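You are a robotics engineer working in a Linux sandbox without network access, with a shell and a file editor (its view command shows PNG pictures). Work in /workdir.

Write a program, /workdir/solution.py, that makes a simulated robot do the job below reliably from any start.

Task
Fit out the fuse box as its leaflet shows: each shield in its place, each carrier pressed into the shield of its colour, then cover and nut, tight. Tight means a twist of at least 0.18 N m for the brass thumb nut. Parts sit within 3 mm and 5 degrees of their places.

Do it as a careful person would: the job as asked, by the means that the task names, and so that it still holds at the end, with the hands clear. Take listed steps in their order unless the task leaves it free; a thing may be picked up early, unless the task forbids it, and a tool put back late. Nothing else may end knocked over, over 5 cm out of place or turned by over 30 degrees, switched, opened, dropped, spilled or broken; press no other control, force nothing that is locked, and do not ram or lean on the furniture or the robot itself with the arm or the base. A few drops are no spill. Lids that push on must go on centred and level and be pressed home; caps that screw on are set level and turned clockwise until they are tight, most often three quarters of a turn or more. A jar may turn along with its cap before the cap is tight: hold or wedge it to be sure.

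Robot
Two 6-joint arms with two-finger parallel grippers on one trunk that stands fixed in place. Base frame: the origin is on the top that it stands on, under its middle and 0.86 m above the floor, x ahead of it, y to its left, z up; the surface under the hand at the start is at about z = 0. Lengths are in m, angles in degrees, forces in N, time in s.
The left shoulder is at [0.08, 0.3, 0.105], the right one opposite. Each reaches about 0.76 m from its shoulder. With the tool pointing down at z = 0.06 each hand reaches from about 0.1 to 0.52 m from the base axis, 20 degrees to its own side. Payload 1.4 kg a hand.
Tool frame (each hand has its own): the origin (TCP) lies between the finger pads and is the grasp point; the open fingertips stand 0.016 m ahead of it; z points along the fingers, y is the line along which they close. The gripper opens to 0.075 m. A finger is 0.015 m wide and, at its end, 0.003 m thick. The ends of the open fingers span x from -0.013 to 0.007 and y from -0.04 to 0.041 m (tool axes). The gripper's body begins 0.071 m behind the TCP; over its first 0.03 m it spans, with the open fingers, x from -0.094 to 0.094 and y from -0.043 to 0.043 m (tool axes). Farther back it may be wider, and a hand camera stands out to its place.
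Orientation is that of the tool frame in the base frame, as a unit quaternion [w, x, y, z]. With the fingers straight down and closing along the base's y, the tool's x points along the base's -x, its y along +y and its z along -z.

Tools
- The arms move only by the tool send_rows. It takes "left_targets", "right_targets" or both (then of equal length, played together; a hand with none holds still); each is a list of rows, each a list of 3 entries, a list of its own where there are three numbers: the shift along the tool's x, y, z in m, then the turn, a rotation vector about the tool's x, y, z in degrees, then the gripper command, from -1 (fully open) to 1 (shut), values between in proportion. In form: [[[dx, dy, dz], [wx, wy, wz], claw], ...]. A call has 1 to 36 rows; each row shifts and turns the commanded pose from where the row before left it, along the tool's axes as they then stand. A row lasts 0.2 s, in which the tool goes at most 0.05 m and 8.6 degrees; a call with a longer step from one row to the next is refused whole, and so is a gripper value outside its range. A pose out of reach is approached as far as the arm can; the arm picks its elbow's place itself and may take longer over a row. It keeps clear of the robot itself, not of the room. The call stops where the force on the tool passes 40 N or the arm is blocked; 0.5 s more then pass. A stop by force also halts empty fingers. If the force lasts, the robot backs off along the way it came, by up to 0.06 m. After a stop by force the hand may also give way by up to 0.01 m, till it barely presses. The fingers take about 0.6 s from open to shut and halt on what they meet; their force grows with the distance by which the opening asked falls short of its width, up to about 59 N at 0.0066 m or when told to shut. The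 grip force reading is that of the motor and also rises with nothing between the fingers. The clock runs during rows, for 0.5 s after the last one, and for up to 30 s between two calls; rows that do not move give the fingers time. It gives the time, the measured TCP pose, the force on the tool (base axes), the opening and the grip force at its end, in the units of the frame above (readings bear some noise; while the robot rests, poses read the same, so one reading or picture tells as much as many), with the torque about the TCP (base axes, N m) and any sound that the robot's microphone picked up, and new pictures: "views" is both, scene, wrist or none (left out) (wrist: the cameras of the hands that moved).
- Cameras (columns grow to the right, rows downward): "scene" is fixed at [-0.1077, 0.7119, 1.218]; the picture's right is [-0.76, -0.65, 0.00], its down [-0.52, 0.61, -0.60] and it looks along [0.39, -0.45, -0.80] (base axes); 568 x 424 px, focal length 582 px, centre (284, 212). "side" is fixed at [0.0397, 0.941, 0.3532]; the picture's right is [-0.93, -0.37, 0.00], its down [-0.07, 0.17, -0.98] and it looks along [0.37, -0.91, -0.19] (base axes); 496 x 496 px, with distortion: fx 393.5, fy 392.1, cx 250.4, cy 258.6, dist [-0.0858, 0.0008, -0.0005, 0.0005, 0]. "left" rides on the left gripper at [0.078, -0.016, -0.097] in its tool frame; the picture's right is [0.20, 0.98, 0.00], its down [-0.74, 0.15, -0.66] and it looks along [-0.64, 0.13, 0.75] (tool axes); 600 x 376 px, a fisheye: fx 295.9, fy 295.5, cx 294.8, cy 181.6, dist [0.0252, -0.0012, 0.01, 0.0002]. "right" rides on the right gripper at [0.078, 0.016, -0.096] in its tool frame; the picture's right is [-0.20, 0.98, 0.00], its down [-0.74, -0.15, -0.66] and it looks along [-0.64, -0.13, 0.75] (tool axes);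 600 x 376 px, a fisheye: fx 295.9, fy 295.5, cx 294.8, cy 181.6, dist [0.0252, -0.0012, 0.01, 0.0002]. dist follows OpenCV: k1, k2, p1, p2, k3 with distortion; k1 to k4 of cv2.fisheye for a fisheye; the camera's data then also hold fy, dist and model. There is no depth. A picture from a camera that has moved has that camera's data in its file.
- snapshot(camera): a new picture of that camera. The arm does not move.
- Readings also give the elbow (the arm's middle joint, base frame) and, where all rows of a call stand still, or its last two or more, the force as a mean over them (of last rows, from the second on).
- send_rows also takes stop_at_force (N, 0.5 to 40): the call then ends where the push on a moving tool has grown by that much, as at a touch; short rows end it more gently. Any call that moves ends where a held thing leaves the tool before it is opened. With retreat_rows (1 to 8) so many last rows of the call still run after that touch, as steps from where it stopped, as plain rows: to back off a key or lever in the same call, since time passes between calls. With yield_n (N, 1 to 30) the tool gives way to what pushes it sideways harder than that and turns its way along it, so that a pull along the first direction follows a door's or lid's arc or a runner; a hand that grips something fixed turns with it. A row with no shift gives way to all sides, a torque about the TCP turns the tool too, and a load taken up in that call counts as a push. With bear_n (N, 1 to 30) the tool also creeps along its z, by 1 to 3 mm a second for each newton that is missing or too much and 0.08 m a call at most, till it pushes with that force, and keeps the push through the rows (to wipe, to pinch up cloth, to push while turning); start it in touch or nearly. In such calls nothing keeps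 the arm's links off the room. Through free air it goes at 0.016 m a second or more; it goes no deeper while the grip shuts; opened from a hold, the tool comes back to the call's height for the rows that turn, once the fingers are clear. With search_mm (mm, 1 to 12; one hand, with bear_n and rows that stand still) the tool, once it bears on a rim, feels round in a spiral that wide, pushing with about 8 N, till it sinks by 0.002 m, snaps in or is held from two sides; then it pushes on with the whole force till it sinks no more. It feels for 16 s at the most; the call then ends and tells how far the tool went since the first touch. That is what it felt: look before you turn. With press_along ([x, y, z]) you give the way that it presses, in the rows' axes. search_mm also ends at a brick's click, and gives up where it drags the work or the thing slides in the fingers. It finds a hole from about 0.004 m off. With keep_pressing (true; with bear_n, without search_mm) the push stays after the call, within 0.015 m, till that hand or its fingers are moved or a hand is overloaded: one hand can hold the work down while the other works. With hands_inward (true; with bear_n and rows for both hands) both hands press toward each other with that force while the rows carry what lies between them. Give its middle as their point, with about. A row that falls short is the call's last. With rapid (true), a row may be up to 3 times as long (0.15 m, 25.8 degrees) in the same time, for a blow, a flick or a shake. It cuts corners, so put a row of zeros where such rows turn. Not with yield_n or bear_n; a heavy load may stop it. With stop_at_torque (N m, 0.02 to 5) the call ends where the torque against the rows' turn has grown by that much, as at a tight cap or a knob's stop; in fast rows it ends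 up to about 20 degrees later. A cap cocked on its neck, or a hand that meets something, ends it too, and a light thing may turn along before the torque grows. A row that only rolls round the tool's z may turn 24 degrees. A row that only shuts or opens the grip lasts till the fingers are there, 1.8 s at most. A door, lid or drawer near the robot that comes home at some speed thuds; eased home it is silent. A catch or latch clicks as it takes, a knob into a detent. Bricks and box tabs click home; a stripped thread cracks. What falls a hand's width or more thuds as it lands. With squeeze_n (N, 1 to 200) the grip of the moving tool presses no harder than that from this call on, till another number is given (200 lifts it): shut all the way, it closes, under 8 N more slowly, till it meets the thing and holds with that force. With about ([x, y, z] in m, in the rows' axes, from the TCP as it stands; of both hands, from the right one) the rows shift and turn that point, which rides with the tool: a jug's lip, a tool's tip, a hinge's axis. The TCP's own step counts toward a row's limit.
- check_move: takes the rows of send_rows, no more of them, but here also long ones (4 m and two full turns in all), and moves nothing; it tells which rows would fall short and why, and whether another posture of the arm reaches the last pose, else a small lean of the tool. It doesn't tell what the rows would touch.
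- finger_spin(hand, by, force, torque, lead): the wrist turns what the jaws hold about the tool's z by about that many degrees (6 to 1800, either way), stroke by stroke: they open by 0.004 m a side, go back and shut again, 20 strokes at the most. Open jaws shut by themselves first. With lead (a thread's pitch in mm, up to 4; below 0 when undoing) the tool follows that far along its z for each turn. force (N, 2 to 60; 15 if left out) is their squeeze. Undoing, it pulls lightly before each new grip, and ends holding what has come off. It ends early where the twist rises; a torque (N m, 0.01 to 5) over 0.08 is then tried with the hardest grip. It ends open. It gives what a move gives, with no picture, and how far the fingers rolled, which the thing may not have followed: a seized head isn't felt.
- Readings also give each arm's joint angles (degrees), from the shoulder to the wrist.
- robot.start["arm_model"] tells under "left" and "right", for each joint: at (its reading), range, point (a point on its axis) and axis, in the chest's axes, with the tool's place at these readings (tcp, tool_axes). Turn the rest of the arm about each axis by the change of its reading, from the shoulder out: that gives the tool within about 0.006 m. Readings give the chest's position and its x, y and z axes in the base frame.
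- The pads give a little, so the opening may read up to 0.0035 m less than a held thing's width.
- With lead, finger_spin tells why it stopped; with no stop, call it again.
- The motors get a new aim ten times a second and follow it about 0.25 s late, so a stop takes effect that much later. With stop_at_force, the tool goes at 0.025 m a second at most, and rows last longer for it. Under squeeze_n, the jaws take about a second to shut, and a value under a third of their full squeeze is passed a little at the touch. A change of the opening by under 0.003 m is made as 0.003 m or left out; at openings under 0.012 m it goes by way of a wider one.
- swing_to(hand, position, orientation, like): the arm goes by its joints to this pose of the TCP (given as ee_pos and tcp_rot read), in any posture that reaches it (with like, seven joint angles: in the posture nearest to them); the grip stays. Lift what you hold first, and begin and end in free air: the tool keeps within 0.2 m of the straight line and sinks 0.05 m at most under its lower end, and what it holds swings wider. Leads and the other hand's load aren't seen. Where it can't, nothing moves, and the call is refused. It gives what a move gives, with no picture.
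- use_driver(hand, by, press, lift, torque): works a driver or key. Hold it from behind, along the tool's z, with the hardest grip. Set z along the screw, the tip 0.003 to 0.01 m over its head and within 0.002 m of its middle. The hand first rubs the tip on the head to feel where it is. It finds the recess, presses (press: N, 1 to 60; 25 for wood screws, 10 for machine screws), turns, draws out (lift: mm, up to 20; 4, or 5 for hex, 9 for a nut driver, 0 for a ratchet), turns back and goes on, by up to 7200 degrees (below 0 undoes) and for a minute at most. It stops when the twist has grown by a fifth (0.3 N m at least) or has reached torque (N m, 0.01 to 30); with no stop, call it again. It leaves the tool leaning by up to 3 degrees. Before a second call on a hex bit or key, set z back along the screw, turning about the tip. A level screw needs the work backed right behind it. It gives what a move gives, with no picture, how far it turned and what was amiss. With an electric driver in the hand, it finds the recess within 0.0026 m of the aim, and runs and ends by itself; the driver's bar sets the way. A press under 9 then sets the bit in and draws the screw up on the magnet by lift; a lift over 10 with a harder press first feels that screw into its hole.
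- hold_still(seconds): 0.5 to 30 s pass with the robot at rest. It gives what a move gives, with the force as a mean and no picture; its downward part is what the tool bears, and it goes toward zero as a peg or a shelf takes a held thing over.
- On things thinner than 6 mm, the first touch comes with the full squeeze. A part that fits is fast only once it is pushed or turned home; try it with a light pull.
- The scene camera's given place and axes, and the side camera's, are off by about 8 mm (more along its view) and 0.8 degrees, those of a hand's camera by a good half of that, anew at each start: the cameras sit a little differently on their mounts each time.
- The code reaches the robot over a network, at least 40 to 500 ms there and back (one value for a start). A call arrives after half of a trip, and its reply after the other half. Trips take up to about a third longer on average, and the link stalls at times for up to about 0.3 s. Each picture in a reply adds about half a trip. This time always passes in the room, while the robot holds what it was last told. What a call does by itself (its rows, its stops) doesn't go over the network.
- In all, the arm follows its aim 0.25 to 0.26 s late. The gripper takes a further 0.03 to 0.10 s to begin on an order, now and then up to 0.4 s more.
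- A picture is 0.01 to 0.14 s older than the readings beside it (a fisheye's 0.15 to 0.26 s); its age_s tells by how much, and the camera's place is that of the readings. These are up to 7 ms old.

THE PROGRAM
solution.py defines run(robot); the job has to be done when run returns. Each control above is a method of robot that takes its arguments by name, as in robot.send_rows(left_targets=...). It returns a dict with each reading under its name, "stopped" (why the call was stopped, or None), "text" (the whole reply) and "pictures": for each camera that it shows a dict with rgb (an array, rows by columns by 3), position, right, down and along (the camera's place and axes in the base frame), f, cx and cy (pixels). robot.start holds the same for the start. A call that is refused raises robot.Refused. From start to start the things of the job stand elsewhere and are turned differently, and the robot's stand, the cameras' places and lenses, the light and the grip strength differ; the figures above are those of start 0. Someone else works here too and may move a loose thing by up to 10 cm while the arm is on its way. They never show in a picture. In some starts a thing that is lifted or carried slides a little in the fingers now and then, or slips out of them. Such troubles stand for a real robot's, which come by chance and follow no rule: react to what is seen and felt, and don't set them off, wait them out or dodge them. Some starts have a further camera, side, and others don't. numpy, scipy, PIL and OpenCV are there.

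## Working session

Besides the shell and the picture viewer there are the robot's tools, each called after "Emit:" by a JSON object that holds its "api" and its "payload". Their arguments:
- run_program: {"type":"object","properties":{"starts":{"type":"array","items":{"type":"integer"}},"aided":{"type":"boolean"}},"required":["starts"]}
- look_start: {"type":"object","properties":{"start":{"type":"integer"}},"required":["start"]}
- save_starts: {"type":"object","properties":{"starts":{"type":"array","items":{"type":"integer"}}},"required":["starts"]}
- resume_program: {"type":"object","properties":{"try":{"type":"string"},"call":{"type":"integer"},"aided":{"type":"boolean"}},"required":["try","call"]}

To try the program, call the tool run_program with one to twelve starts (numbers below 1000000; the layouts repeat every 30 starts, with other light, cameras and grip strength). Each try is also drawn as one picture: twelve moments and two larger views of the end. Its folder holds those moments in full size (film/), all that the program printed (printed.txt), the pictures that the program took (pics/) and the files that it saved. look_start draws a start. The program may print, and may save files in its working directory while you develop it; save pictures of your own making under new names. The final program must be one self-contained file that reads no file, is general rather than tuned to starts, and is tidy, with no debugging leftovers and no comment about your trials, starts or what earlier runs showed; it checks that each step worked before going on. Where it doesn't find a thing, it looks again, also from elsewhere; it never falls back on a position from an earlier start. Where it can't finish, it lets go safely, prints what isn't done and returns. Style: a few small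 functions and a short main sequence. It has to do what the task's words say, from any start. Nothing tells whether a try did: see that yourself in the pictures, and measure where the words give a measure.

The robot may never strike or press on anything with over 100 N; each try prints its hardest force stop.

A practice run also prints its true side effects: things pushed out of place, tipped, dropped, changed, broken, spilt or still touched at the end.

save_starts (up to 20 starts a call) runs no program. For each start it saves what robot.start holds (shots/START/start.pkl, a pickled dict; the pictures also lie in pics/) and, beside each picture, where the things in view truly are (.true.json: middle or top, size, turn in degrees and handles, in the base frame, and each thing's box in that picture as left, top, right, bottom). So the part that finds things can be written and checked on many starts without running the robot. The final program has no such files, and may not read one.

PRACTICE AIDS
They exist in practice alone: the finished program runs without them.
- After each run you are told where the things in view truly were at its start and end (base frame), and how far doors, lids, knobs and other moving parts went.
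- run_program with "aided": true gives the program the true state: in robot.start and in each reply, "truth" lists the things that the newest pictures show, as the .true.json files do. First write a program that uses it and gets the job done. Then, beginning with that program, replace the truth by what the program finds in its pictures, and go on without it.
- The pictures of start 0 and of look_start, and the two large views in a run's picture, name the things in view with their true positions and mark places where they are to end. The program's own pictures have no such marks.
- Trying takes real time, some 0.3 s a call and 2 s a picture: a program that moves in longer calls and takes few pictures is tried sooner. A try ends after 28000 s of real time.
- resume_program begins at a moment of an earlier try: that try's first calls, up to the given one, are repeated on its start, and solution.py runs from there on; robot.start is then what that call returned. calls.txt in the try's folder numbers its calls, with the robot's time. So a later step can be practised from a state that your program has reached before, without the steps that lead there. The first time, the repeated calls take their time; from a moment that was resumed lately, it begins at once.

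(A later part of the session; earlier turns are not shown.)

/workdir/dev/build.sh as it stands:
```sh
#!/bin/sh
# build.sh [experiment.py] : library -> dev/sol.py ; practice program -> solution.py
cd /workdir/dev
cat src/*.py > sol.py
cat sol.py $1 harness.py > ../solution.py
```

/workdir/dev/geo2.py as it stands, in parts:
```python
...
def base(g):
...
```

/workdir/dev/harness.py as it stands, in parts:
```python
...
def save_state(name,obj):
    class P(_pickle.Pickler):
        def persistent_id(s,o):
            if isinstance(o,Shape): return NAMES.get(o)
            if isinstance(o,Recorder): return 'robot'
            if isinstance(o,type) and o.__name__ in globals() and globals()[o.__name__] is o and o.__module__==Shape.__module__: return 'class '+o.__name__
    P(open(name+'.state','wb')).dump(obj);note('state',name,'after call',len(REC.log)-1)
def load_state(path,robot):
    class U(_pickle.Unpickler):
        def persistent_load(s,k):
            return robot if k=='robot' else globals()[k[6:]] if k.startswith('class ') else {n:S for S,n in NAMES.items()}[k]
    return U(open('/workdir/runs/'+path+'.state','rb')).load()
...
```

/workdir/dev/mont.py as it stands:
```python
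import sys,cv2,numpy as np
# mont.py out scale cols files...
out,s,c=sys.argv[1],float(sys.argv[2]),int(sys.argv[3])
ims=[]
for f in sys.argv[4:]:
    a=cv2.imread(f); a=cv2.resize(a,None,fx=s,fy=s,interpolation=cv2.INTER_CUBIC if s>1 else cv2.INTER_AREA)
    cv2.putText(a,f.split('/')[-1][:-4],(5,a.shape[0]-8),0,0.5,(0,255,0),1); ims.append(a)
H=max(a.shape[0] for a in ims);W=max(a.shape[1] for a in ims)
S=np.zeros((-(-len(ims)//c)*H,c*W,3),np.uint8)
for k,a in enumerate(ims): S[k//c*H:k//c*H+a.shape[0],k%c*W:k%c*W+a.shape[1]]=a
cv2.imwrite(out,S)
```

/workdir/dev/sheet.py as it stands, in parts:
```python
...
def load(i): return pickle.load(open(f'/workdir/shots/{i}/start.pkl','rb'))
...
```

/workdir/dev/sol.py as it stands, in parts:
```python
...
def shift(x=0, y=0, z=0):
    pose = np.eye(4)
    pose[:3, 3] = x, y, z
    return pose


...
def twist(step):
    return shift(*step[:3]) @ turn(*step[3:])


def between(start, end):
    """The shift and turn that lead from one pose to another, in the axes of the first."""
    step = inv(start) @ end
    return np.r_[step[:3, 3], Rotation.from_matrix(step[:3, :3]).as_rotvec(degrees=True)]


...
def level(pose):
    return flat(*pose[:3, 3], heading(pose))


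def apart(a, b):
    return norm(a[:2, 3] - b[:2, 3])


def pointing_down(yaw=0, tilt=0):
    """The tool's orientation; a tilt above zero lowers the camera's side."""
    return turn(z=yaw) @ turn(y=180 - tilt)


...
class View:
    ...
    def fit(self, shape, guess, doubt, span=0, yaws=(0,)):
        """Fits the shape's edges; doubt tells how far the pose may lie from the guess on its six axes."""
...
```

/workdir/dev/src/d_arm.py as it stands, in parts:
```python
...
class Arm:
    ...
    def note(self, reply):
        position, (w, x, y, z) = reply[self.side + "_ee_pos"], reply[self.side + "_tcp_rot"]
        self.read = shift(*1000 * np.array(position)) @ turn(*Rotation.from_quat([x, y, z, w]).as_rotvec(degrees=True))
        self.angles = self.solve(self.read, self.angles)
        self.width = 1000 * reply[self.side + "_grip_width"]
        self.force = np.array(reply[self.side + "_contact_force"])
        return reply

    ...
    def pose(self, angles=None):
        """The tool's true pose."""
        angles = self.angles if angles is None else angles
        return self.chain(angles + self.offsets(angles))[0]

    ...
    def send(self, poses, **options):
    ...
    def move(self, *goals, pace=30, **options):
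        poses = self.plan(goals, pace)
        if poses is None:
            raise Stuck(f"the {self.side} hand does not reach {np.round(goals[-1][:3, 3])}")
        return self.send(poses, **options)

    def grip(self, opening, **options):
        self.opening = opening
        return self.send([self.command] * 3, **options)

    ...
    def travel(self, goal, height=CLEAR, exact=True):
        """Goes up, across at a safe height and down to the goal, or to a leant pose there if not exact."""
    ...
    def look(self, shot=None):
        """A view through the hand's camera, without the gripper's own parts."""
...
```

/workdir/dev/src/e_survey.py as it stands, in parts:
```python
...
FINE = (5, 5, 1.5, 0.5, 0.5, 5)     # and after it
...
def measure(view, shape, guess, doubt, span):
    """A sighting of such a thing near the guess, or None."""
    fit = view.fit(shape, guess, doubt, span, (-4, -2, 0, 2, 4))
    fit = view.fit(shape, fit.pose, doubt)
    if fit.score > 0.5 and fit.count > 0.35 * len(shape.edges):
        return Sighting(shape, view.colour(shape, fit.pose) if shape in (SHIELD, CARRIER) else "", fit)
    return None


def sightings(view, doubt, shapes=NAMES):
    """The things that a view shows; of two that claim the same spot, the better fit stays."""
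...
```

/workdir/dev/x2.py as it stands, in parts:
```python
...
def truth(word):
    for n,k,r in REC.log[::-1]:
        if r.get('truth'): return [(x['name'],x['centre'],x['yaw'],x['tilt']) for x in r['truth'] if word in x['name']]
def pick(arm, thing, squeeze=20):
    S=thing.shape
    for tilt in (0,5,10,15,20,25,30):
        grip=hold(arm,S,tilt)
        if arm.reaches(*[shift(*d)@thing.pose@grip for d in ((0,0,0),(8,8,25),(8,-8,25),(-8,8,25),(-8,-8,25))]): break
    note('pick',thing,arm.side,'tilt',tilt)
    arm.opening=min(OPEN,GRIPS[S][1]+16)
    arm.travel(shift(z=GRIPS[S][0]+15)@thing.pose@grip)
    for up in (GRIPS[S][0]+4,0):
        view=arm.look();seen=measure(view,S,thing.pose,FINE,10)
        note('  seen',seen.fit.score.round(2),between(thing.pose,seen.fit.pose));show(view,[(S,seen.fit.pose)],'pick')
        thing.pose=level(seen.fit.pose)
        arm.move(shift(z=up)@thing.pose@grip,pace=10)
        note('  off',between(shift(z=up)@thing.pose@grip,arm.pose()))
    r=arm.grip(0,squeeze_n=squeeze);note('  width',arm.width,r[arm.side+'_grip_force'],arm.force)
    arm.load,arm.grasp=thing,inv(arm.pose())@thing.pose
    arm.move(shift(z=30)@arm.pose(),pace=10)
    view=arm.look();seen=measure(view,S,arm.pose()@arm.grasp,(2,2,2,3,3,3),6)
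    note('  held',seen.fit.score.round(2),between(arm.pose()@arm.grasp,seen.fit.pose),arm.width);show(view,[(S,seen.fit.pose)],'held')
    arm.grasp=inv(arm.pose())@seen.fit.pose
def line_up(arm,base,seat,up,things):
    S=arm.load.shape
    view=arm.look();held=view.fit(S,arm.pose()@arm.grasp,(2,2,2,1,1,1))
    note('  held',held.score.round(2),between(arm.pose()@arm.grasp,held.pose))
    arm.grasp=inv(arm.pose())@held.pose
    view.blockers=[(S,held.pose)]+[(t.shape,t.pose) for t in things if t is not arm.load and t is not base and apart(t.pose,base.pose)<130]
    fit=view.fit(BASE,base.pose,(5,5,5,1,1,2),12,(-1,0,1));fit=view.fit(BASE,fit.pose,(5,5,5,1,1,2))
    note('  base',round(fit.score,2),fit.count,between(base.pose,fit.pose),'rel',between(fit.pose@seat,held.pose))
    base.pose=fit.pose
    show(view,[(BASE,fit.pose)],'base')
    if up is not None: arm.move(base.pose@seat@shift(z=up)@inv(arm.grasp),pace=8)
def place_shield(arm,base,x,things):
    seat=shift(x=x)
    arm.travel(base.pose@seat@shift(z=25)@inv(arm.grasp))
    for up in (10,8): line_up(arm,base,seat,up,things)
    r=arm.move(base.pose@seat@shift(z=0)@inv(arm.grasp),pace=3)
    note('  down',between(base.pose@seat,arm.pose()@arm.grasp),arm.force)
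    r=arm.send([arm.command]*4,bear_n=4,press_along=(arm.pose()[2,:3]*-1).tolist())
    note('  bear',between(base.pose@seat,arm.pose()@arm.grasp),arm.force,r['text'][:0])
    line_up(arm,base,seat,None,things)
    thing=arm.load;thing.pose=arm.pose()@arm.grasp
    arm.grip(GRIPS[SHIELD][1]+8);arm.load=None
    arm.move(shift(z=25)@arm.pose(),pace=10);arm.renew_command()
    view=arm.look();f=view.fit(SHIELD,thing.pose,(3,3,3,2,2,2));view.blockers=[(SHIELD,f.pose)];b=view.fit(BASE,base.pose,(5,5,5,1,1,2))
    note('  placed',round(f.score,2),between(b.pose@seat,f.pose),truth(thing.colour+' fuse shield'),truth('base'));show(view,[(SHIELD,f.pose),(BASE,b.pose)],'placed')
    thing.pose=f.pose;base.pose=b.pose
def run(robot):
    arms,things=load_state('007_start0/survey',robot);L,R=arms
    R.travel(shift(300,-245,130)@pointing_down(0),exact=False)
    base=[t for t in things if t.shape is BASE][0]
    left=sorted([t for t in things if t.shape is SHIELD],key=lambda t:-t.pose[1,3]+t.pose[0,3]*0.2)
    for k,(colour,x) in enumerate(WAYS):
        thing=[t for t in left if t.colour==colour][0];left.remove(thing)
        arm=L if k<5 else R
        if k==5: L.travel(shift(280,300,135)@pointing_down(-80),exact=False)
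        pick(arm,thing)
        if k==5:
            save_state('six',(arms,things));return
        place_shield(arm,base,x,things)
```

```bash
cd /workdir/runs/008_start0; cat notes.txt; ls *.jpg; python ../../dev/mont.py ../../dev/t.png 0.55 2 $(ls v*held.jpg v*base.jpg v*placed.jpg | sed -n '1p;3p;4p;5p')
```

```text
[1] pick red shield left tilt 0
[3]   seen 0.56 [-0.1  0.9  1.1  0.  -0.2 -0.3]
[4]   off [ 0.6  0.1 -2.9  0.  -0.  -0.2]
[5]   seen 0.53 [-0.2  0.8  0.1  0.  -0.3  0.1]
[6]   off [-0.4  0.1 -3.   0.  -0.  -0.3]
[7]   width 45.6 17.8 [ 0.3 -1.1  1.2]
[9]   held 0.54 [ 0.3  1.4 -0.6  0.7  1.1  0.8] 45.6
[11]   held 0.49 [ 0.8  0.1 -1.4  0.1  0.2 -0. ]
[11]   base 0.51 254 [ 3.6  0.4 -0.9 -0.   0.3  0.3] rel [-3.3  0.9 27.2  0.3  0.2  0.1]
[13]   held 0.5 [ 0.3 -0.  -0.3 -0.1  0.1  0.1]
[13]   base 0.48 240 [ 1.1 -1.   0.2  0.1 -0.1 -0.2] rel [-2.   1.7 11.6  0.   0.5  0.1]
[15]   down [-1.5  0.5  1.7  0.2  0.3  0.2] [0.2 0.4 8.3]
[16]   bear [-1.4  0.4  2.   0.2  0.3  0.2] [ 0.5 -0.1  1.1] 
[17]   held 0.31 [-0.1  0.1  0.1  0.1  0.4 -0. ]
[17]   base 0.49 255 [-0.5  0.4  0.7 -0.2  0.1  0. ] rel [-1.1  0.2  1.1  0.4  0.6  0.1]
[21]   placed 0.56 [-1.9  0.2  3.3  0.2  0.2 -0. ] [('red fuse shield', [0.28, -0.062, 0.01], -90.0, 0), ('red fuse shield', [0.25, 0.274, 0.042], -91.0, 0)] [('fuse box base', [0.234, 0.183, 0.044], -91.0, 0)]
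[21] pick yellow shield left tilt 0
v003_pick.jpg
v005_pick.jpg
v009_held.jpg
v011_base.jpg
v013_base.jpg
v017_base.jpg
v021_placed.jpg
```

View /workdir/dev/t.png

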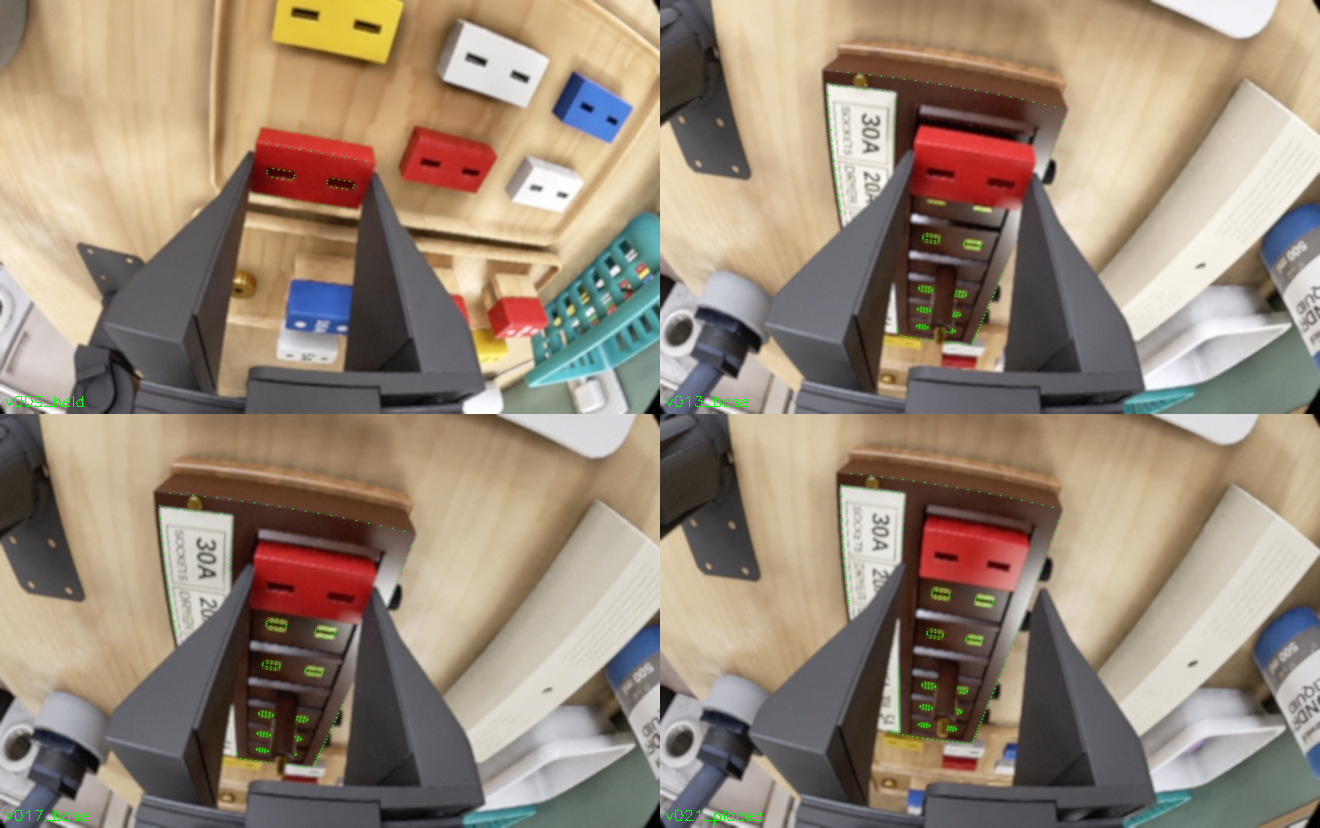

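```bash
cd /workdir/runs/008_start0; python - <<'E'
import cv2,numpy as np,glob,pickle
F=sorted(glob.glob('pics/*left.png'));print(F)
a=[cv2.imread(f) for f in ('v005_pick.jpg','v021_placed.jpg')]
c=[cv2.resize(a[0][130:430,400:760],None,fx=1.8,fy=1.8,interpolation=cv2.INTER_CUBIC),cv2.resize(a[1][110:410,400:760],None,fx=1.8,fy=1.8,interpolation=cv2.INTER_CUBIC)]
cv2.imwrite('../../dev/t.png',np.hstack(c))
L=pickle.load(open('log.pkl','rb'))
print(L[16][2]['text'][:700]);print([x for x in L[21][2]['truth'] if x['centre'][2]>.03])
E
```

```text
['pics/040_left.png', 'pics/042_left.png', 'pics/047_left.png', 'pics/050_left.png', 'pics/052_left.png', 'pics/057_left.png', 'pics/062_left.png', 'pics/065_left.png']
time: 73.9
left_ee_pos: [0.2519, 0.2769, 0.0616]
left_tcp_rot: [-0.006, 0.728, 0.686, 0.011]
left_contact_force: [0.5, -0.1, 1.1]
left_mean force: [-0.25, -0.31, 4.55]
left_moment: [0.01, -0.04, 0.02]
left_grip_width: 0.0456
left_grip_force: 17.3
left_joint angles: [20.7, -13.9, 0.0, 131.6, 62.4, 91.4, -72.7]
left_elbow: [0.0189, 0.315, 0.3611]
right_ee_pos: [0.2994, -0.2419, 0.1301]
right_tcp_rot: [0.0, 0.005, 1.0, 0.005]
right_contact_force: [0.4, 0.0, -0.9]
right_mean force: [-0.03, 0.24, -0.09]
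right_moment: [-0.02, 0.02, -0.04]
right_grip_width: 0.075
right_grip_force: 0.1
right_joint angles: [11.2, 3.6, 0.0, 99.7, 76.6, 89.4, 11.8]
right_elbow: [0.0959, -0.2931, 0.3689]
left joints all
[{'name': 'fuse box base', 'centre': [0.234, 0.183, 0.044], 'size': [0.25, 0.115, 0.088], 'yaw': -91.0, 'tilt': 0, 'foot_top_z': [0.0, 0.088]}, {'name': 'red fuse shield', 'centre': [0.25, 0.274, 0.042], 'size': [0.026, 0.046, 0.012], 'yaw': -91.0, 'tilt': 0, 'foot_top_z': [0.036, 0.048]}]
```

View /workdir/dev/t.png

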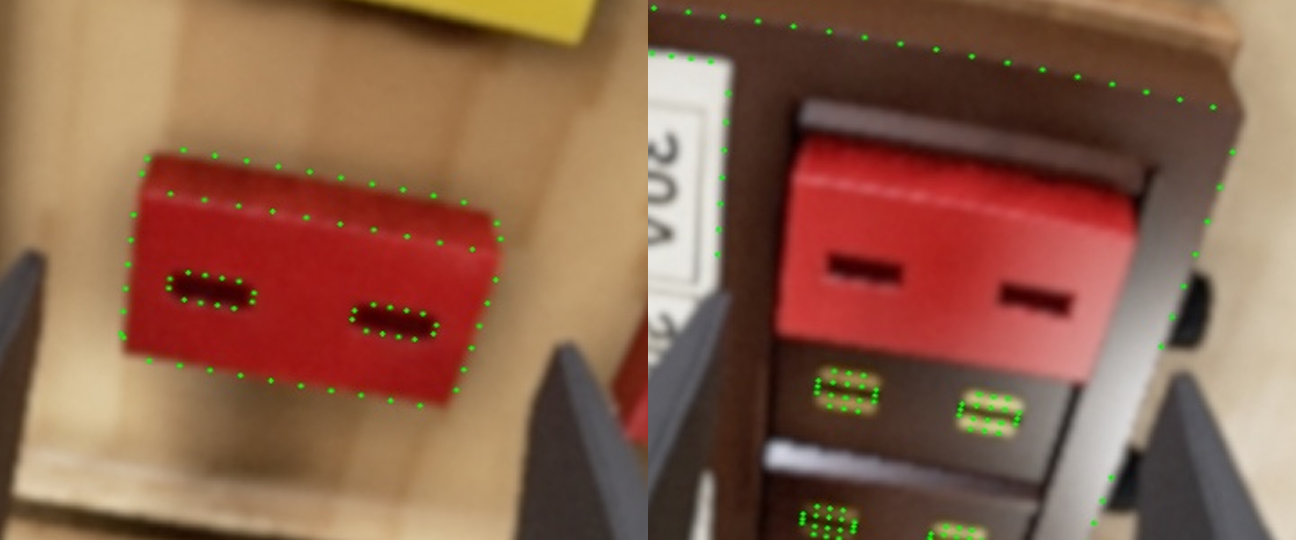

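```bash
cd /workdir/dev; python - <<'E'
s=open('x2.py').read()
s=s.replace("""        view=arm.look();seen=measure(view,S,thing.pose,FINE,10)
""","""        view=arm.look();seen=measure(view,S,thing.pose,FINE,10)
        if seen is None or seen.colour!=thing.colour:
            arm.travel(shift(z=70)@thing.pose@grip,exact=False);view=arm.look()
            c=[s for s in sightings(view,FINE,[S]) if s.colour==thing.colour];note('  lost',[(s.fit.pose[:3,3],s.fit.score) for s in c])
            thing.pose=level(min(c,key=lambda s:apart(s.fit.pose,thing.pose)).fit.pose)
            return pick(arm,thing,squeeze)
""")
s=s.replace("""    line_up(arm,base,seat,None,things)
""","""    line_up(arm,base,seat,None,things)
    if x<-90:
        arm.grip(0,squeeze_n=50)
        r=arm.send([arm.command]*15,bear_n=25,press_along=(arm.pose()[2,:3]*-1).tolist())
        note('  bear25',between(base.pose@seat,arm.pose()@arm.grasp),arm.force,[k+str(v) for k,v in r.items() if 'sound' in k or 'mean' in k])
        line_up(arm,base,seat,None,things)
""")
s=s.replace("""        if k==5:
            save_state('six',(arms,things));return
""","")
s=s.replace("""        place_shield(arm,base,x,things)
""","""        place_shield(arm,base,x,things);save_state('shield%d'%k,(arms,things))
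""")
s=s.replace("truth(thing.colour+' fuse shield'),truth('base')","[t for t in truth(thing.colour+' fuse shield') if t[1][2]>.03],truth('base')")
open('x2.py','w').write(s)
s=open('src/e_survey.py').read()
s=s.replace("fit.score > 0.5 and","fit.score > 0.45 and")
open('src/e_survey.py','w').write(s)
E
./build.sh x2.py
```

```text
(no output)
```

Emit:
{"api": "resume_program", "payload": {"try": "runs/007_start0", "call": 28, "aided": true}}

```text
start 0: the program ran to its end; ended at 97 s after 29 calls; force stops 0; side effects: none; picture: runs/009_start0/film.png
truly, at the start (base frame, m): fuse box base middle [0.234, 0.183, 0.044], turned -91.0 degrees; red fuse shield middle [0.28, -0.063, 0.01], turned -90.0 degrees; yellow fuse shield middle [0.208, -0.008, 0.01], turned -90.0 degrees; white fuse shield middle [0.352, -0.063, 0.01], turned -90.0 degrees; blue fuse shield middle [0.352, -0.008, 0.01], turned -90.0 degrees; red fuse shield middle [0.208, -0.063, 0.01], turned -90.0 degrees; white fuse shield middle [0.28, -0.008, 0.01], turned -90.0 degrees; fuse box cover middle [0.416, 0.22, 0.023], turned -96.0 degrees; red fuse carrier middle [0.315, -0.167, 0.029], turned -90.0 degrees; yellow fuse carrier middle [0.395, -0.223, 0.029], turned -90.0 degrees; white fuse carrier middle [0.235, -0.223, 0.029], turned -90.0 degrees; blue fuse carrier middle [0.235, -0.167, 0.029], turned -90.0 degrees; red fuse carrier middle [0.395, -0.167, 0.029], turned -90.0 degrees; white fuse carrier middle [0.315, -0.223, 0.029], turned -90.0 degrees; brass thumb nut middle [0.178, -0.195, 0.011], turned -90.0 degrees; carrier tray middle [0.29, -0.195, 0.013], turned -90.0 degrees
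truly, at the end (base frame, m): fuse box base middle [0.234, 0.183, 0.044], turned -91.0 degrees; red fuse shield middle [0.28, -0.063, 0.01], turned -90.0 degrees; yellow fuse shield middle [0.198, -0.073, 0.01], turned -90.0 degrees; white fuse shield middle [0.352, -0.063, 0.01], turned -90.0 degrees; blue fuse shield middle [0.352, -0.008, 0.01], turned -90.0 degrees; red fuse shield middle [0.25, 0.275, 0.042], turned -92.0 degrees; white fuse shield middle [0.28, -0.008, 0.01], turned -90.0 degrees; fuse box cover middle [0.416, 0.22, 0.023], turned -96.0 degrees; red fuse carrier middle [0.315, -0.167, 0.029], turned -90.0 degrees; yellow fuse carrier middle [0.395, -0.223, 0.029], turned -90.0 degrees; white fuse carrier middle [0.235, -0.223, 0.029], turned -90.0 degrees; blue fuse carrier middle [0.235, -0.167, 0.029], turned -90.0 degrees; red fuse carrier middle [0.395, -0.167, 0.029], turned -90.0 degrees; white fuse carrier middle [0.315, -0.223, 0.029], turned -90.0 degrees; brass thumb nut middle [0.178, -0.195, 0.011], turned -90.0 degrees; shield tray middle [0.28, -0.035, 0.007], turned -90.0 degrees
Traceback (most recent call last):
  File "solution.py", line 755, in run
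    try: _main(rec)
         ~~~~~^^^^^
  File "solution.py", line 716, in run
    pick(arm,thing)
    ~~~~^^^^^^^^^^^
  File "solution.py", line 665, in pick
    return pick(arm,thing,squeeze)
  File "solution.py", line 658, in pick
    arm.travel(shift(z=GRIPS[S][0]+15)@thing.pose@grip)
    ~~~~~~~~~~^^^^^^^^^^^^^^^^^^^^^^^^^^^^^^^^^^^^^^^^^
  File "solution.py", line 510, in travel
    raise Stuck(f"the {self.side} arm was stopped on its way")
<run_path>.Stuck: the left arm was stopped on its way
calls 30 cpu 2 real 74
```

```bash
cd /workdir/runs/009_start0; cat notes.txt;  python - <<'E'
import pickle
L=pickle.load(open('log.pkl','rb'))
print(L[-1][2]['text'][:1000])
for i in (16,17,18,19,20): print(i,L[i][2]['left_ee_pos'],L[i][2].get('left_mean force'),[ (x['name'],x['centre']) for x in L[i][2].get('truth',[]) if x['centre'][2]>.035])
E
```

```text
[1] pick red shield left tilt 0
[3]   seen 0.55 [-0.5  2.3  0.9  0.  -0.3 -0.1]
[4]   off [-0.1 -0.5 -3.   0.4 -0.2 -0.4]
[5]   seen 0.53 [-0.5  0.2  0.5  0.  -0.2  0.2]
[6]   off [-0.2  0.2 -3.   0.4 -0.2 -0.4]
[7]   width 45.6 17.5 [ 0.4 -0.6  0.4]
[9]   held 0.52 [ 1.7  0.9 -0.4  0.2  1.   0.4] 45.6
[11]   held 0.47 [ 0.2 -0.  -0.6 -0.1  0.4  0.2]
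[11]   base 0.47 245 [ 3.5  0.4 -1.1 -0.1  0.3  0.3] rel [-4.8  0.7 26.9  0.2  0.2 -0.1]
[13]   held 0.46 [ 0.6  0.  -0.7 -0.   0.1 -0. ]
[13]   base 0.48 241 [ 1.3 -0.5  0.4  0.2 -0.1 -0.1] rel [-2.3  1.9 10.8 -0.4  0.3 -0.2]
[15]   down [-1.8  0.7  1.6 -0.2  0.  -0. ] [ 1.  -2.2 10.9]
[16]   bear [-1.7  0.8  2.1  0.   0.  -0.2] [-0.1  0.   0.2] 
[17]   held 0.29 [ 0.4  0.1 -0.3  0.2  0.4 -0.1]
[17]   base 0.49 255 [-0.4  0.2  0.4 -0.3  0.1 -0.1] rel [-0.7  0.6  1.2  0.5  0.3 -0.3]
[19]   bear25 [-2.6 -2.  -3.   0.1  0.8 -0.1] [-1.1 -3.7 24. ] ['left_mean force[0.14, -3.85, 22.89]', 'right_mean force[-0.43, 0.06, -0.1]']
[20]   held 0.29 [-0.2  0.1  0.5  0.   0.1  0. ]
[20]   base 0.49 252 [-1.6 -2.3 -4.2 -0.9  0.2  0.3] rel [-1.1  0.9  1.3  1.   0.6 -0.4]
[24]   placed 0.57 [-2.2 -0.1  2.9  0.4 -0.2 -0.5] [('red fuse shield', [0.25, 0.275, 0.042], -92.0, 0)] [('fuse box base', [0.234, 0.183, 0.044], -91.0, 0)]
[24] state shield0 after call 24
[24] pick yellow shield left tilt 0
[28]   lost [(array([198.7, -75.5,   4.5]), np.float64(0.6958623392219339))]
[28] pick yellow shield left tilt 0
time: 96.5
left_ee_pos: [0.2018, -0.0753, 0.0956]
left_tcp_rot: [0.034, 0.714, 0.7, 0.008]
left_contact_force: [-1.7, 2.3, -1.8]
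left_moment: [0.01, -0.01, 0.03]
left_grip_width: 0.0622
left_grip_force: 0.1
left_joint angles: [72.4, 36.7, 0.0, 62.5, 77.7, 92.5, -18.9]
left_elbow: [0.114, 0.131, 0.317]
left hand out of reach, approached as far as the arm can: row 6 (row 6: the arm would meet the other arm; short by 0.01 m and 1.0 degrees)
right_ee_pos: [0.2992, -0.2421, 0.1305]
right_tcp_rot: [0.0, 0.004, 1.0, 0.005]
right_contact_force: [0.7, -0.5, -0.1]
right_moment: [-0.01, 0.03, 0.01]
right_grip_width: 0.075
right_grip_force: 0.2
right_joint angles: [11.2, 3.5, 0.0, 99.8, 76.6, 89.4, 11.6]
right_elbow: [0.095, -0.293, 0.3691]
left joints allow a turn about the tool's z of: [100.0, -140.0]
chest position: [-0.0002, -0.0001, 0.1049]
chest axes: [[1.0, 0.0, 0.0], [0.0, 1.0, 0.0], [0.0, 0.0, 1.0]]
16 [0.2527, 0.2777, 0.0615] [0.68, -0.49, 4.32] [('fuse box base', [0.234, 0.183, 0.044]), ('red fuse shield', [0.25, 0.275, 0.042])]
17 [0.2528, 0.2776, 0.0615] [-0.47, 0.01, -0.46] [('fuse box base', [0.234, 0.183, 0.044]), ('red fuse shield', [0.25, 0.275, 0.042])]
18 [0.2528, 0.2776, 0.0614] [0.12, -0.13, 3.15] [('fuse box base', [0.234, 0.183, 0.044]), ('red fuse shield', [0.25, 0.275, 0.042])]
19 [0.2504, 0.2793, 0.0574] [0.14, -3.85, 22.89] [('fuse box base', [0.234, 0.183, 0.044]), ('red fuse shield', [0.25, 0.275, 0.042])]
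20 [0.2504, 0.2793, 0.0574] [-1.4, -4.13, 24.9] [('fuse box base', [0.234, 0.183, 0.044]), ('red fuse shield', [0.25, 0.275, 0.042])]
```

```bash
cd /workdir/dev
python - <<'E'
s=open('x2.py').read()
s=s.replace("R.travel(shift(300,-245,130)@pointing_down(0),exact=False)","R.travel(shift(200,-285,150)@pointing_down(0),exact=False)")
s=s.replace("L.travel(shift(280,300,135)@pointing_down(-80),exact=False)","L.travel(shift(200,340,150)@pointing_down(0),exact=False)")
a=s.index("    if x<-90:");b=s.index("    thing=arm.load;")
s=s[:a]+s[b:]
s=s.replace("""        arm.move(shift(z=up)@thing.pose@grip,pace=10)
        note('  off',between(shift(z=up)@thing.pose@grip,arm.pose()))
""","""        settle(arm,shift(z=up)@thing.pose@grip)
""")
s=s.replace("def pick(","""def settle(arm,goal):
    arm.move(goal,pace=8)
    for k in range(4):
        gap=between(arm.pose(),goal);note('    gap',gap)
        if norm(gap[:3])<1 or k==3: return
        arm.send([arm.command]+[arm.command@twist(gap)]*2)
def pick(""",1)
s=s.replace("if up is not None: arm.move(base.pose@seat@shift(z=up)@inv(arm.grasp),pace=8)","if up is not None: settle(arm,base.pose@seat@shift(z=up)@inv(arm.grasp))")
s=s.replace("""    r=arm.move(base.pose@seat@shift(z=0)@inv(arm.grasp),pace=3)
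""","""    r=arm.send([shift(z=-z)@arm.command for z in (0,2,4,6,8,8)])
""")
open('x2.py','w').write(s)
E
./build.sh x2.py
```

```text
(no output)
```

Emit:
{"api": "resume_program", "payload": {"try": "runs/007_start0", "call": 28, "aided": true}}

```text
start 0: the program ran to its end; ended at 262 s after 151 calls; force stops 0; side effects: fb shield3 is still touched; picture: runs/010_start0/film.png
truly, at the start (base frame, m): fuse box base middle [0.234, 0.183, 0.044], turned -91.0 degrees; red fuse shield middle [0.28, -0.063, 0.01], turned -90.0 degrees; yellow fuse shield middle [0.208, -0.008, 0.01], turned -90.0 degrees; white fuse shield middle [0.352, -0.063, 0.01], turned -90.0 degrees; blue fuse shield middle [0.352, -0.008, 0.01], turned -90.0 degrees; red fuse shield middle [0.208, -0.063, 0.01], turned -90.0 degrees; white fuse shield middle [0.28, -0.008, 0.01], turned -90.0 degrees; fuse box cover middle [0.416, 0.22, 0.023], turned -96.0 degrees; red fuse carrier middle [0.315, -0.167, 0.029], turned -90.0 degrees; yellow fuse carrier middle [0.395, -0.223, 0.029], turned -90.0 degrees; white fuse carrier middle [0.235, -0.223, 0.029], turned -90.0 degrees; blue fuse carrier middle [0.235, -0.167, 0.029], turned -90.0 degrees; red fuse carrier middle [0.395, -0.167, 0.029], turned -90.0 degrees; white fuse carrier middle [0.315, -0.223, 0.029], turned -90.0 degrees; brass thumb nut middle [0.178, -0.195, 0.011], turned -90.0 degrees; carrier tray middle [0.29, -0.195, 0.013], turned -90.0 degrees
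truly, at the end (base frame, m): fuse box base middle [0.234, 0.183, 0.044], turned -91.0 degrees; red fuse shield middle [0.246, 0.122, 0.042], turned -92.0 degrees; yellow fuse shield middle [0.247, 0.242, 0.044], turned -90.0 degrees; white fuse shield middle [0.353, -0.062, 0.038], turned -90.0 degrees; blue fuse shield middle [0.247, 0.154, 0.042], turned -91.0 degrees; red fuse shield middle [0.249, 0.274, 0.042], turned -91.0 degrees; white fuse shield middle [0.248, 0.21, 0.042], turned -92.0 degrees; fuse box cover middle [0.416, 0.22, 0.023], turned -96.0 degrees; red fuse carrier middle [0.315, -0.167, 0.029], turned -90.0 degrees; yellow fuse carrier middle [0.395, -0.223, 0.029], turned -90.0 degrees; white fuse carrier middle [0.235, -0.223, 0.029], turned -90.0 degrees; blue fuse carrier middle [0.235, -0.167, 0.029], turned -90.0 degrees; red fuse carrier middle [0.395, -0.167, 0.029], turned -90.0 degrees; white fuse carrier middle [0.315, -0.223, 0.029], turned -90.0 degrees; brass thumb nut middle [0.178, -0.195, 0.011], turned -90.0 degrees; shield tray middle [0.28, -0.035, 0.007], turned -90.0 degrees
truly, parts that move: kitchen scale tare button slides from 0 (shut) to 2 (open) mm: -0 at the start, -0 to -0 on the way, -0 at the end
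Traceback (most recent call last):
  File "solution.py", line 755, in run
    try: _main(rec)
         ~~~~~^^^^^
  File "solution.py", line 717, in run
    place_shield(arm,base,x,things);save_state('shield%d'%k,(arms,things))
    ~~~~~~~~~~~~^^^^^^^^^^^^^^^^^^^
  File "solution.py", line 694, in place_shield
    arm.travel(base.pose@seat@shift(z=25)@inv(arm.grasp))
    ~~~~~~~~~~^^^^^^^^^^^^^^^^^^^^^^^^^^^^^^^^^^^^^^^^^^^
  File "solution.py", line 512, in travel
    raise Stuck(f"the {self.side} hand finds no way to {np.round(goal[:3, 3])}")
<run_path>.Stuck: the right hand finds no way to [246.  87.  81.]
calls 152 cpu 4 real 305
```

```bash
cd /workdir/runs/010_start0; cut -c1-170 notes.txt | sed "s/fuse //g" | grep -v "   bear"
```

```text
[1] pick red shield left tilt 0
[3]   seen 0.55 [-0.3  1.7  0.7 -0.1 -0.3 -0.4]
[4]     gap [ 0.3 -0.1  2.9 -0.3  0.1  0.3]
[5]     gap [ 0.3  0.3 -0.6 -0.  -0.1  0.1]
[6]   seen 0.57 [-0.   0.   0.4  0.1 -0.3  0.2]
[7]     gap [-0.3  0.3  2.3 -0.1 -0.1 -0. ]
[8]     gap [-0.2 -0.2 -0.1 -0.1 -0.2 -0. ]
[9]   width 45.699999999999996 18.0 [-1.2  1.9  0.8]
[11]   held 0.54 [2.  1.4 0.6 0.6 0.9 0.8] 45.699999999999996
[13]   held 0.51 [ 0.4 -0.2 -0.8 -0.   0.2  0.2]
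[13]   base 0.45 243 [ 3.4  0.2 -0.7 -0.2  0.2  0.2] rel [-4.   0.  24.7 -0.   0.2  0.2]
[14]     gap [-2.   0.3  0.1 -0.1 -0.2  0.1]
[15]     gap [ 0.4 -0.5 -0.3  0.  -0.1 -0.1]
[16]   held 0.47 [ 0.4  0.  -0.4  0.1 -0.  -0.1]
[16]   base 0.44 235 [ 1.5 -0.   0.6  0.1 -0.1 -0.1] rel [-0.7  0.6  8.7  0.1  0.2 -0.2]
[17]     gap [-0.6 -0.6  0.7  0.1 -0.2 -0.1]
[18]     gap [-1.1  0.1 -0.6 -0.3 -0.1  0.1]
[19]     gap [ 0.6 -0.1 -0.2  0.   0.  -0.1]
[20]   down [-0.3 -0.3  2.7  0.1  0.2  0. ] [0.1 0.7 2.2]
[22]   held 0.35 [ 0.6  0.1 -0.5  0.1 -0.1 -0.1]
[22]   base 0.48 251 [ 0.  -0.4 -0.2 -0.1  0.  -0.1] rel [0.  0.  1.7 0.4 0.4 0.1]
[26]   placed 0.54 [-1.5 -0.2  3.  -0.2 -0.7 -0.1] [('red shield', [0.249, 0.274, 0.042], -91.0, 0)] [('box base', [0.234, 0.183, 0.044], -91.0, 0)]
[26] state shield0 after call 26
[26] pick yellow shield left tilt 0
[30]   lost [(array([198.9, -74.9,   4.5]), np.float64(0.7229904996780199))]
[30] pick yellow shield left tilt 0
[32]   seen 0.63 [-0.1  1.3 -0.1 -0.1 -0.1  0.2]
[33]     gap [-2.4  0.2  1.4  0.1  0.1 -0.1]
[34]     gap [-2.4  0.2  1.4  0.1  0.1 -0.1]
[35]     gap [-2.4  0.2  1.3  0.   0.  -0.2]
[36]     gap [-1.9  0.6  1.1  0.   0.  -0.2]
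[37]   seen 0.57 [-0.2 -0.5  0.8  0.1 -0.   0. ]
[38]     gap [-1.8  0.3  0.9  0.   0.2 -0.2]
[39]     gap [-0.9 -0.1 -0.7  0.   0.2 -0. ]
[40]     gap [-1.1 -0.  -0.9  0.   0.  -0. ]
[41]     gap [-1.1 -0.  -1.   0.   0.  -0. ]
[42]   width 45.699999999999996 17.0 [ 1.2 -1.8  3.5]
[44]   held 0.64 [ 0.9  0.7 -1.   0.5  1.5  0.4] 45.699999999999996
[46]   held 0.59 [ 0.3  0.  -0.4  0.1  0.  -0. ]
[46]   base 0.55 219 [-1.1  0.5  0.4  0.2 -0.2  0.4] rel [-1.7  4.1 20.2  0.  -0.1 -0.5]
[47]     gap [-3.8 -3.1 -2.6  0.   0.1 -0.4]
[48]     gap [-0.5 -0.3 -1.8 -0.   0.1 -0.1]
[49]     gap [ 0.1 -0.1  0.2 -0.   0.1  0.1]
[50]   held 0.48 [ 0.5  0.1 -0.4  0.1  0.1 -0. ]
[50]   base 0.53 209 [ 0.6 -0.3  0.8  0.1 -0.  -0.3] rel [-0.   0.4  9.1 -0.   0.   0.4]
[51]     gap [-3.4 -1.9 -2.5  0.3  0.2  0.1]
[52]     gap [-0.5 -0.1 -1.9 -0.2 -0.  -0.4]
[53]     gap [ 0.2  0.   0.3 -0.1  0.1 -0.2]
[54]   down [-0.5 -1.4  4.5 -0.2  0.  -0.1] [ 1.5 -1.2 10.8]
[56]   held 0.56 [-0.7 -0.2  0.8 -0.3 -0.3  0.3]
[56]   base 0.5 211 [-0.3  0.3 -0.3  0.2  0.2  0.1] rel [-0.7 -1.8  5.6 -0.6 -0.5  0. ]
[60]   placed 0.61 [-2.  -2.   5.5 -3.9 -0.1  2.1] [('yellow shield', [0.247, 0.242, 0.044], -90.0, 5)] [('box base', [0.234, 0.183, 0.044], -91.0, 0)]
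[60] state shield1 after call 60
[60] pick white shield left tilt 0
[62]   seen 0.7 [-0.7  1.1  0.5 -0.   0.1  0.1]
[63]     gap [ 1.3  0.6  1.1 -0.2  0.2 -0.2]
[64]     gap [-0.5 -0.2  0.3 -0.1 -0.1  0.1]
[65]   seen 0.65 [-0.4  0.9 -0.1  0.  -0.   0.2]
[66]     gap [ 0.1  0.6  1.1 -0.2 -0.2 -0.2]
[67]     gap [-0.7 -0.  -0.7 -0.1 -0.1 -0.1]
[68]   width 45.6 18.4 [-0.1 -1.5  2.8]
[70]   held 0.61 [ 0.9  1.4 -0.6  1.1  0.7  0.7] 45.6
[72]   held 0.56 [-0.1 -0.   0.1 -0.   0.1  0.1]
[72]   base 0.61 203 [-0.2  0.1 -0.4 -0.2  0.1 -0.1] rel [-0.7 -2.1 25.9  0.4  0.   0.5]
[73]     gap [-0.1  1.3  1.   0.2 -0.1  0.3]
[74]     gap [ 0.1 -0.2 -1.  -0.3 -0.1  0.1]
[75]   held 0.53 [-0.2 -0.1  0.2  0.1 -0.3 -0.1]
[75]   base 0.59 177 [-0.7  0.2  1.2  0.1 -0.   0.2] rel [ 0.6 -0.1  8.  -0.2 -0.2 -0.2]
[76]     gap [ 0.2  0.5 -0.1 -0.1 -0.1 -0.2]
[77]   down [-0.5 -0.1  1.7  0.1  0.1 -0.1] [ 0.1 -0.8  8. ]
[79]   held 0.63 [-0.2  0.   0.2 -0.1  0.1  0.2]
[79]   base 0.59 176 [ 0.4 -0.3  0.1  0.1  0.  -0.2] rel [-1.1  0.2  2.  -0.   0.1  0.2]
[83]   placed 0.75 [-1.7  0.1  3.2 -0.   0.7 -0.5] [('white shield', [0.248, 0.21, 0.042], -92.0, 0)] [('box base', [0.234, 0.183, 0.044], -91.0, 0)]
[83] state shield2 after call 83
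[83] pick blue shield left tilt 0
[85]   seen 0.58 [-0.6 -0.9  0.3  0.  -0.2 -0.2]
[86]     gap [-0.6 -0.9  2.7  0.2 -0.1 -0.2]
[87]     gap [-0.2  0.2  0.4  0.   0.   0.1]
[88]   seen 0.55 [ 0.   0.1 -0.  -0.  -0.2  0.2]
[89]     gap [-0.7 -0.1  2.1 -0.1 -0.1  0. ]
[90]     gap [ 0.3 -0.3  0.7  0.   0.  -0.1]
[91]   width 45.699999999999996 16.6 [0.6 0.4 1.2]
[93]   held 0.56 [ 1.2  0.8 -0.6  0.9  0.8  0.6] 45.699999999999996
[95]   held 0.44 [-0.   0.  -0.3  0.2  0.2 -0.1]
[95]   base 0.64 121 [-1.6  0.6  0.4  0.5 -0.1  0. ] rel [-0.1 -0.6 23.5 -0.1  0.3 -0.1]
[96]     gap [-1.4 -0.6  1.1 -0.1 -0.3 -0.1]
[97]     gap [-0.7 -0.3 -1.   0.1 -0.1 -0.2]
[98]     gap [ 1.1 -0.4  0.1 -0.1  0.1  0.1]
[99]     gap [ 1.2  0.4 -0.2 -0.1  0.1 -0.1]
[100]   held 0.28 [0.1 0.  0.1 0.  0.  0.1]
[100]   base 0.69 118 [ 1.  -0.8  0.9 -0.   0.  -0.2] rel [ 0.3  0.4  9.  -0.1 -0.1  0.3]
[101]     gap [ 0.1 -0.5  0.9  0.   0.1  0.3]
[102]     gap [-0.8  0.6 -0.9 -0.  -0.  -0. ]
[103]     gap [-0.4  0.4 -0.9 -0.  -0.  -0. ]
[104]     gap [ 1.3 -0.8  1.   0.1  0.1 -0.1]
[105]   down [-0.4  0.7  3.7  0.   0.1  0.1] [ 0.1 -0.9  9.1]
[107]   held 0.23 [-0.1 -0.   0.7  0.3 -0.7 -0.5]
[107]   base 0.63 142 [-0.6  0.8 -0.3 -0.1 -0.   0.3] rel [-0.5 -0.2  3.7  0.5 -0.6 -0.8]
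[111]   placed 0.47 [-2.7  0.2  3.1  0.  -0.7  0.7] [('blue shield', [0.247, 0.154, 0.042], -91.0, 0)] [('box base', [0.234, 0.183, 0.044], -91.0, 0)]
[111] state shield3 after call 111
[111] pick red shield left tilt 0
[113]   seen 0.52 [-1.3  1.4  0.6 -0.  -0.2 -0.1]
[114]     gap [-0.4  0.1  1.8  0.2  0.   0.2]
[115]     gap [-1.   0.8 -0.5  0.1 -0.2  0.2]
[116]     gap [ 0.6 -0.5  0.4 -0.1  0.3 -0.1]
[117]   seen 0.52 [ 0.3  0.1 -0.   0.  -0.2  0.2]
[118]     gap [-0.5  1.   1.9 -0.1  0.1 -0.3]
[119]     gap [ 1.4 -0.6 -1.   0.2  0.  -0. ]
[120]     gap [-1.   0.5 -1.7 -0.  -0.3 -0. ]
[121]     gap [ 1.2 -1.1  0.6  0.   0.2  0.2]
[122]   width 45.699999999999996 18.5 [0.5 0.1 0.4]
[124]   held 0.54 [ 0.6  1.3 -0.6 -0.   0.5  0.4] 45.699999999999996
[126]   held 0.43 [ 0.1 -0.  -0.1 -0.2  0.2  0.2]
[126]   base 0.62 77 [-2.8  0.4  0.7  0.9 -0.3  0.1] rel [ 2.2 -0.6 24.3 -0.9  0.5  0.4]
[127]     gap [-0.8 -0.6  0.1 -0.1  0.1  0.2]
[128]     gap [ 0.1 -0.1 -0.2 -0.1 -0.1 -0.1]
[129]   held 0.35 [ 0.5 -0.  -0.7  0.   0.1 -0. ]
[129]   base 0.71 75 [ 1.4 -0.2  0.6 -0.   0.2 -0.2] rel [-0.9  0.3  8.8 -0.1 -0.1  0.1]
[130]     gap [-1.2 -0.1  0.3 -0.1  0.1  0.1]
[131]     gap [ 0.1  0.2 -0.4 -0.2 -0.  -0.3]
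[132]   down [-0.1 -0.4  2.  -0.1  0.3 -0.3] [ 1.6 -0.3  5.1]
[134]   held 0.51 [-1.1  0.1  0.9  0.4 -0.4 -0.4]
[134]   base 0.63 94 [ 0.3 -0.5 -0.1 -0.2 -0.2  0. ] rel [-1.4  0.2  2.7  0.6  0.1 -0.7]
[138]   placed 0.55 [-3.   0.2  4.7  0.   1.3 -0.2] [('red shield', [0.246, 0.122, 0.042], -92.0, 0), ('red shield', [0.249, 0.274, 0.042], -91.0, 0)] [('b
[138] state shield4 after call 138
[139] pick white shield right tilt 0
[141]   seen 0.77 [ 0.1 -1.3 -0.4 -0.1  0.1  0.2]
[142]     gap [ 2.1 -0.8  3.  -0.1 -0.2 -0.4]
[143]     gap [ 0.2  0.3 -1.   0.2 -0.   0.4]
[144]     gap [-0.4 -0.2 -1.8  0.   0.1  0.4]
[145]     gap [ 0.1  1.1  0.2 -0.1  0.2  0.1]
[146]   seen 0.75 [ 1.3  0.9  0.4 -0.   0.2 -0.4]
[147]     gap [ 0.1 -0.1  1.1  0.   0.2  0.3]
[148]     gap [-0.1 -0.4  0.4  0.   0.2  0.1]
[149]   width 45.699999999999996 16.5 [-0.2 -0.3  0.6]
[151]   held 0.58 [-0.7  0.5 -0.6  0.1  1.7 -0.3] 45.699999999999996
```

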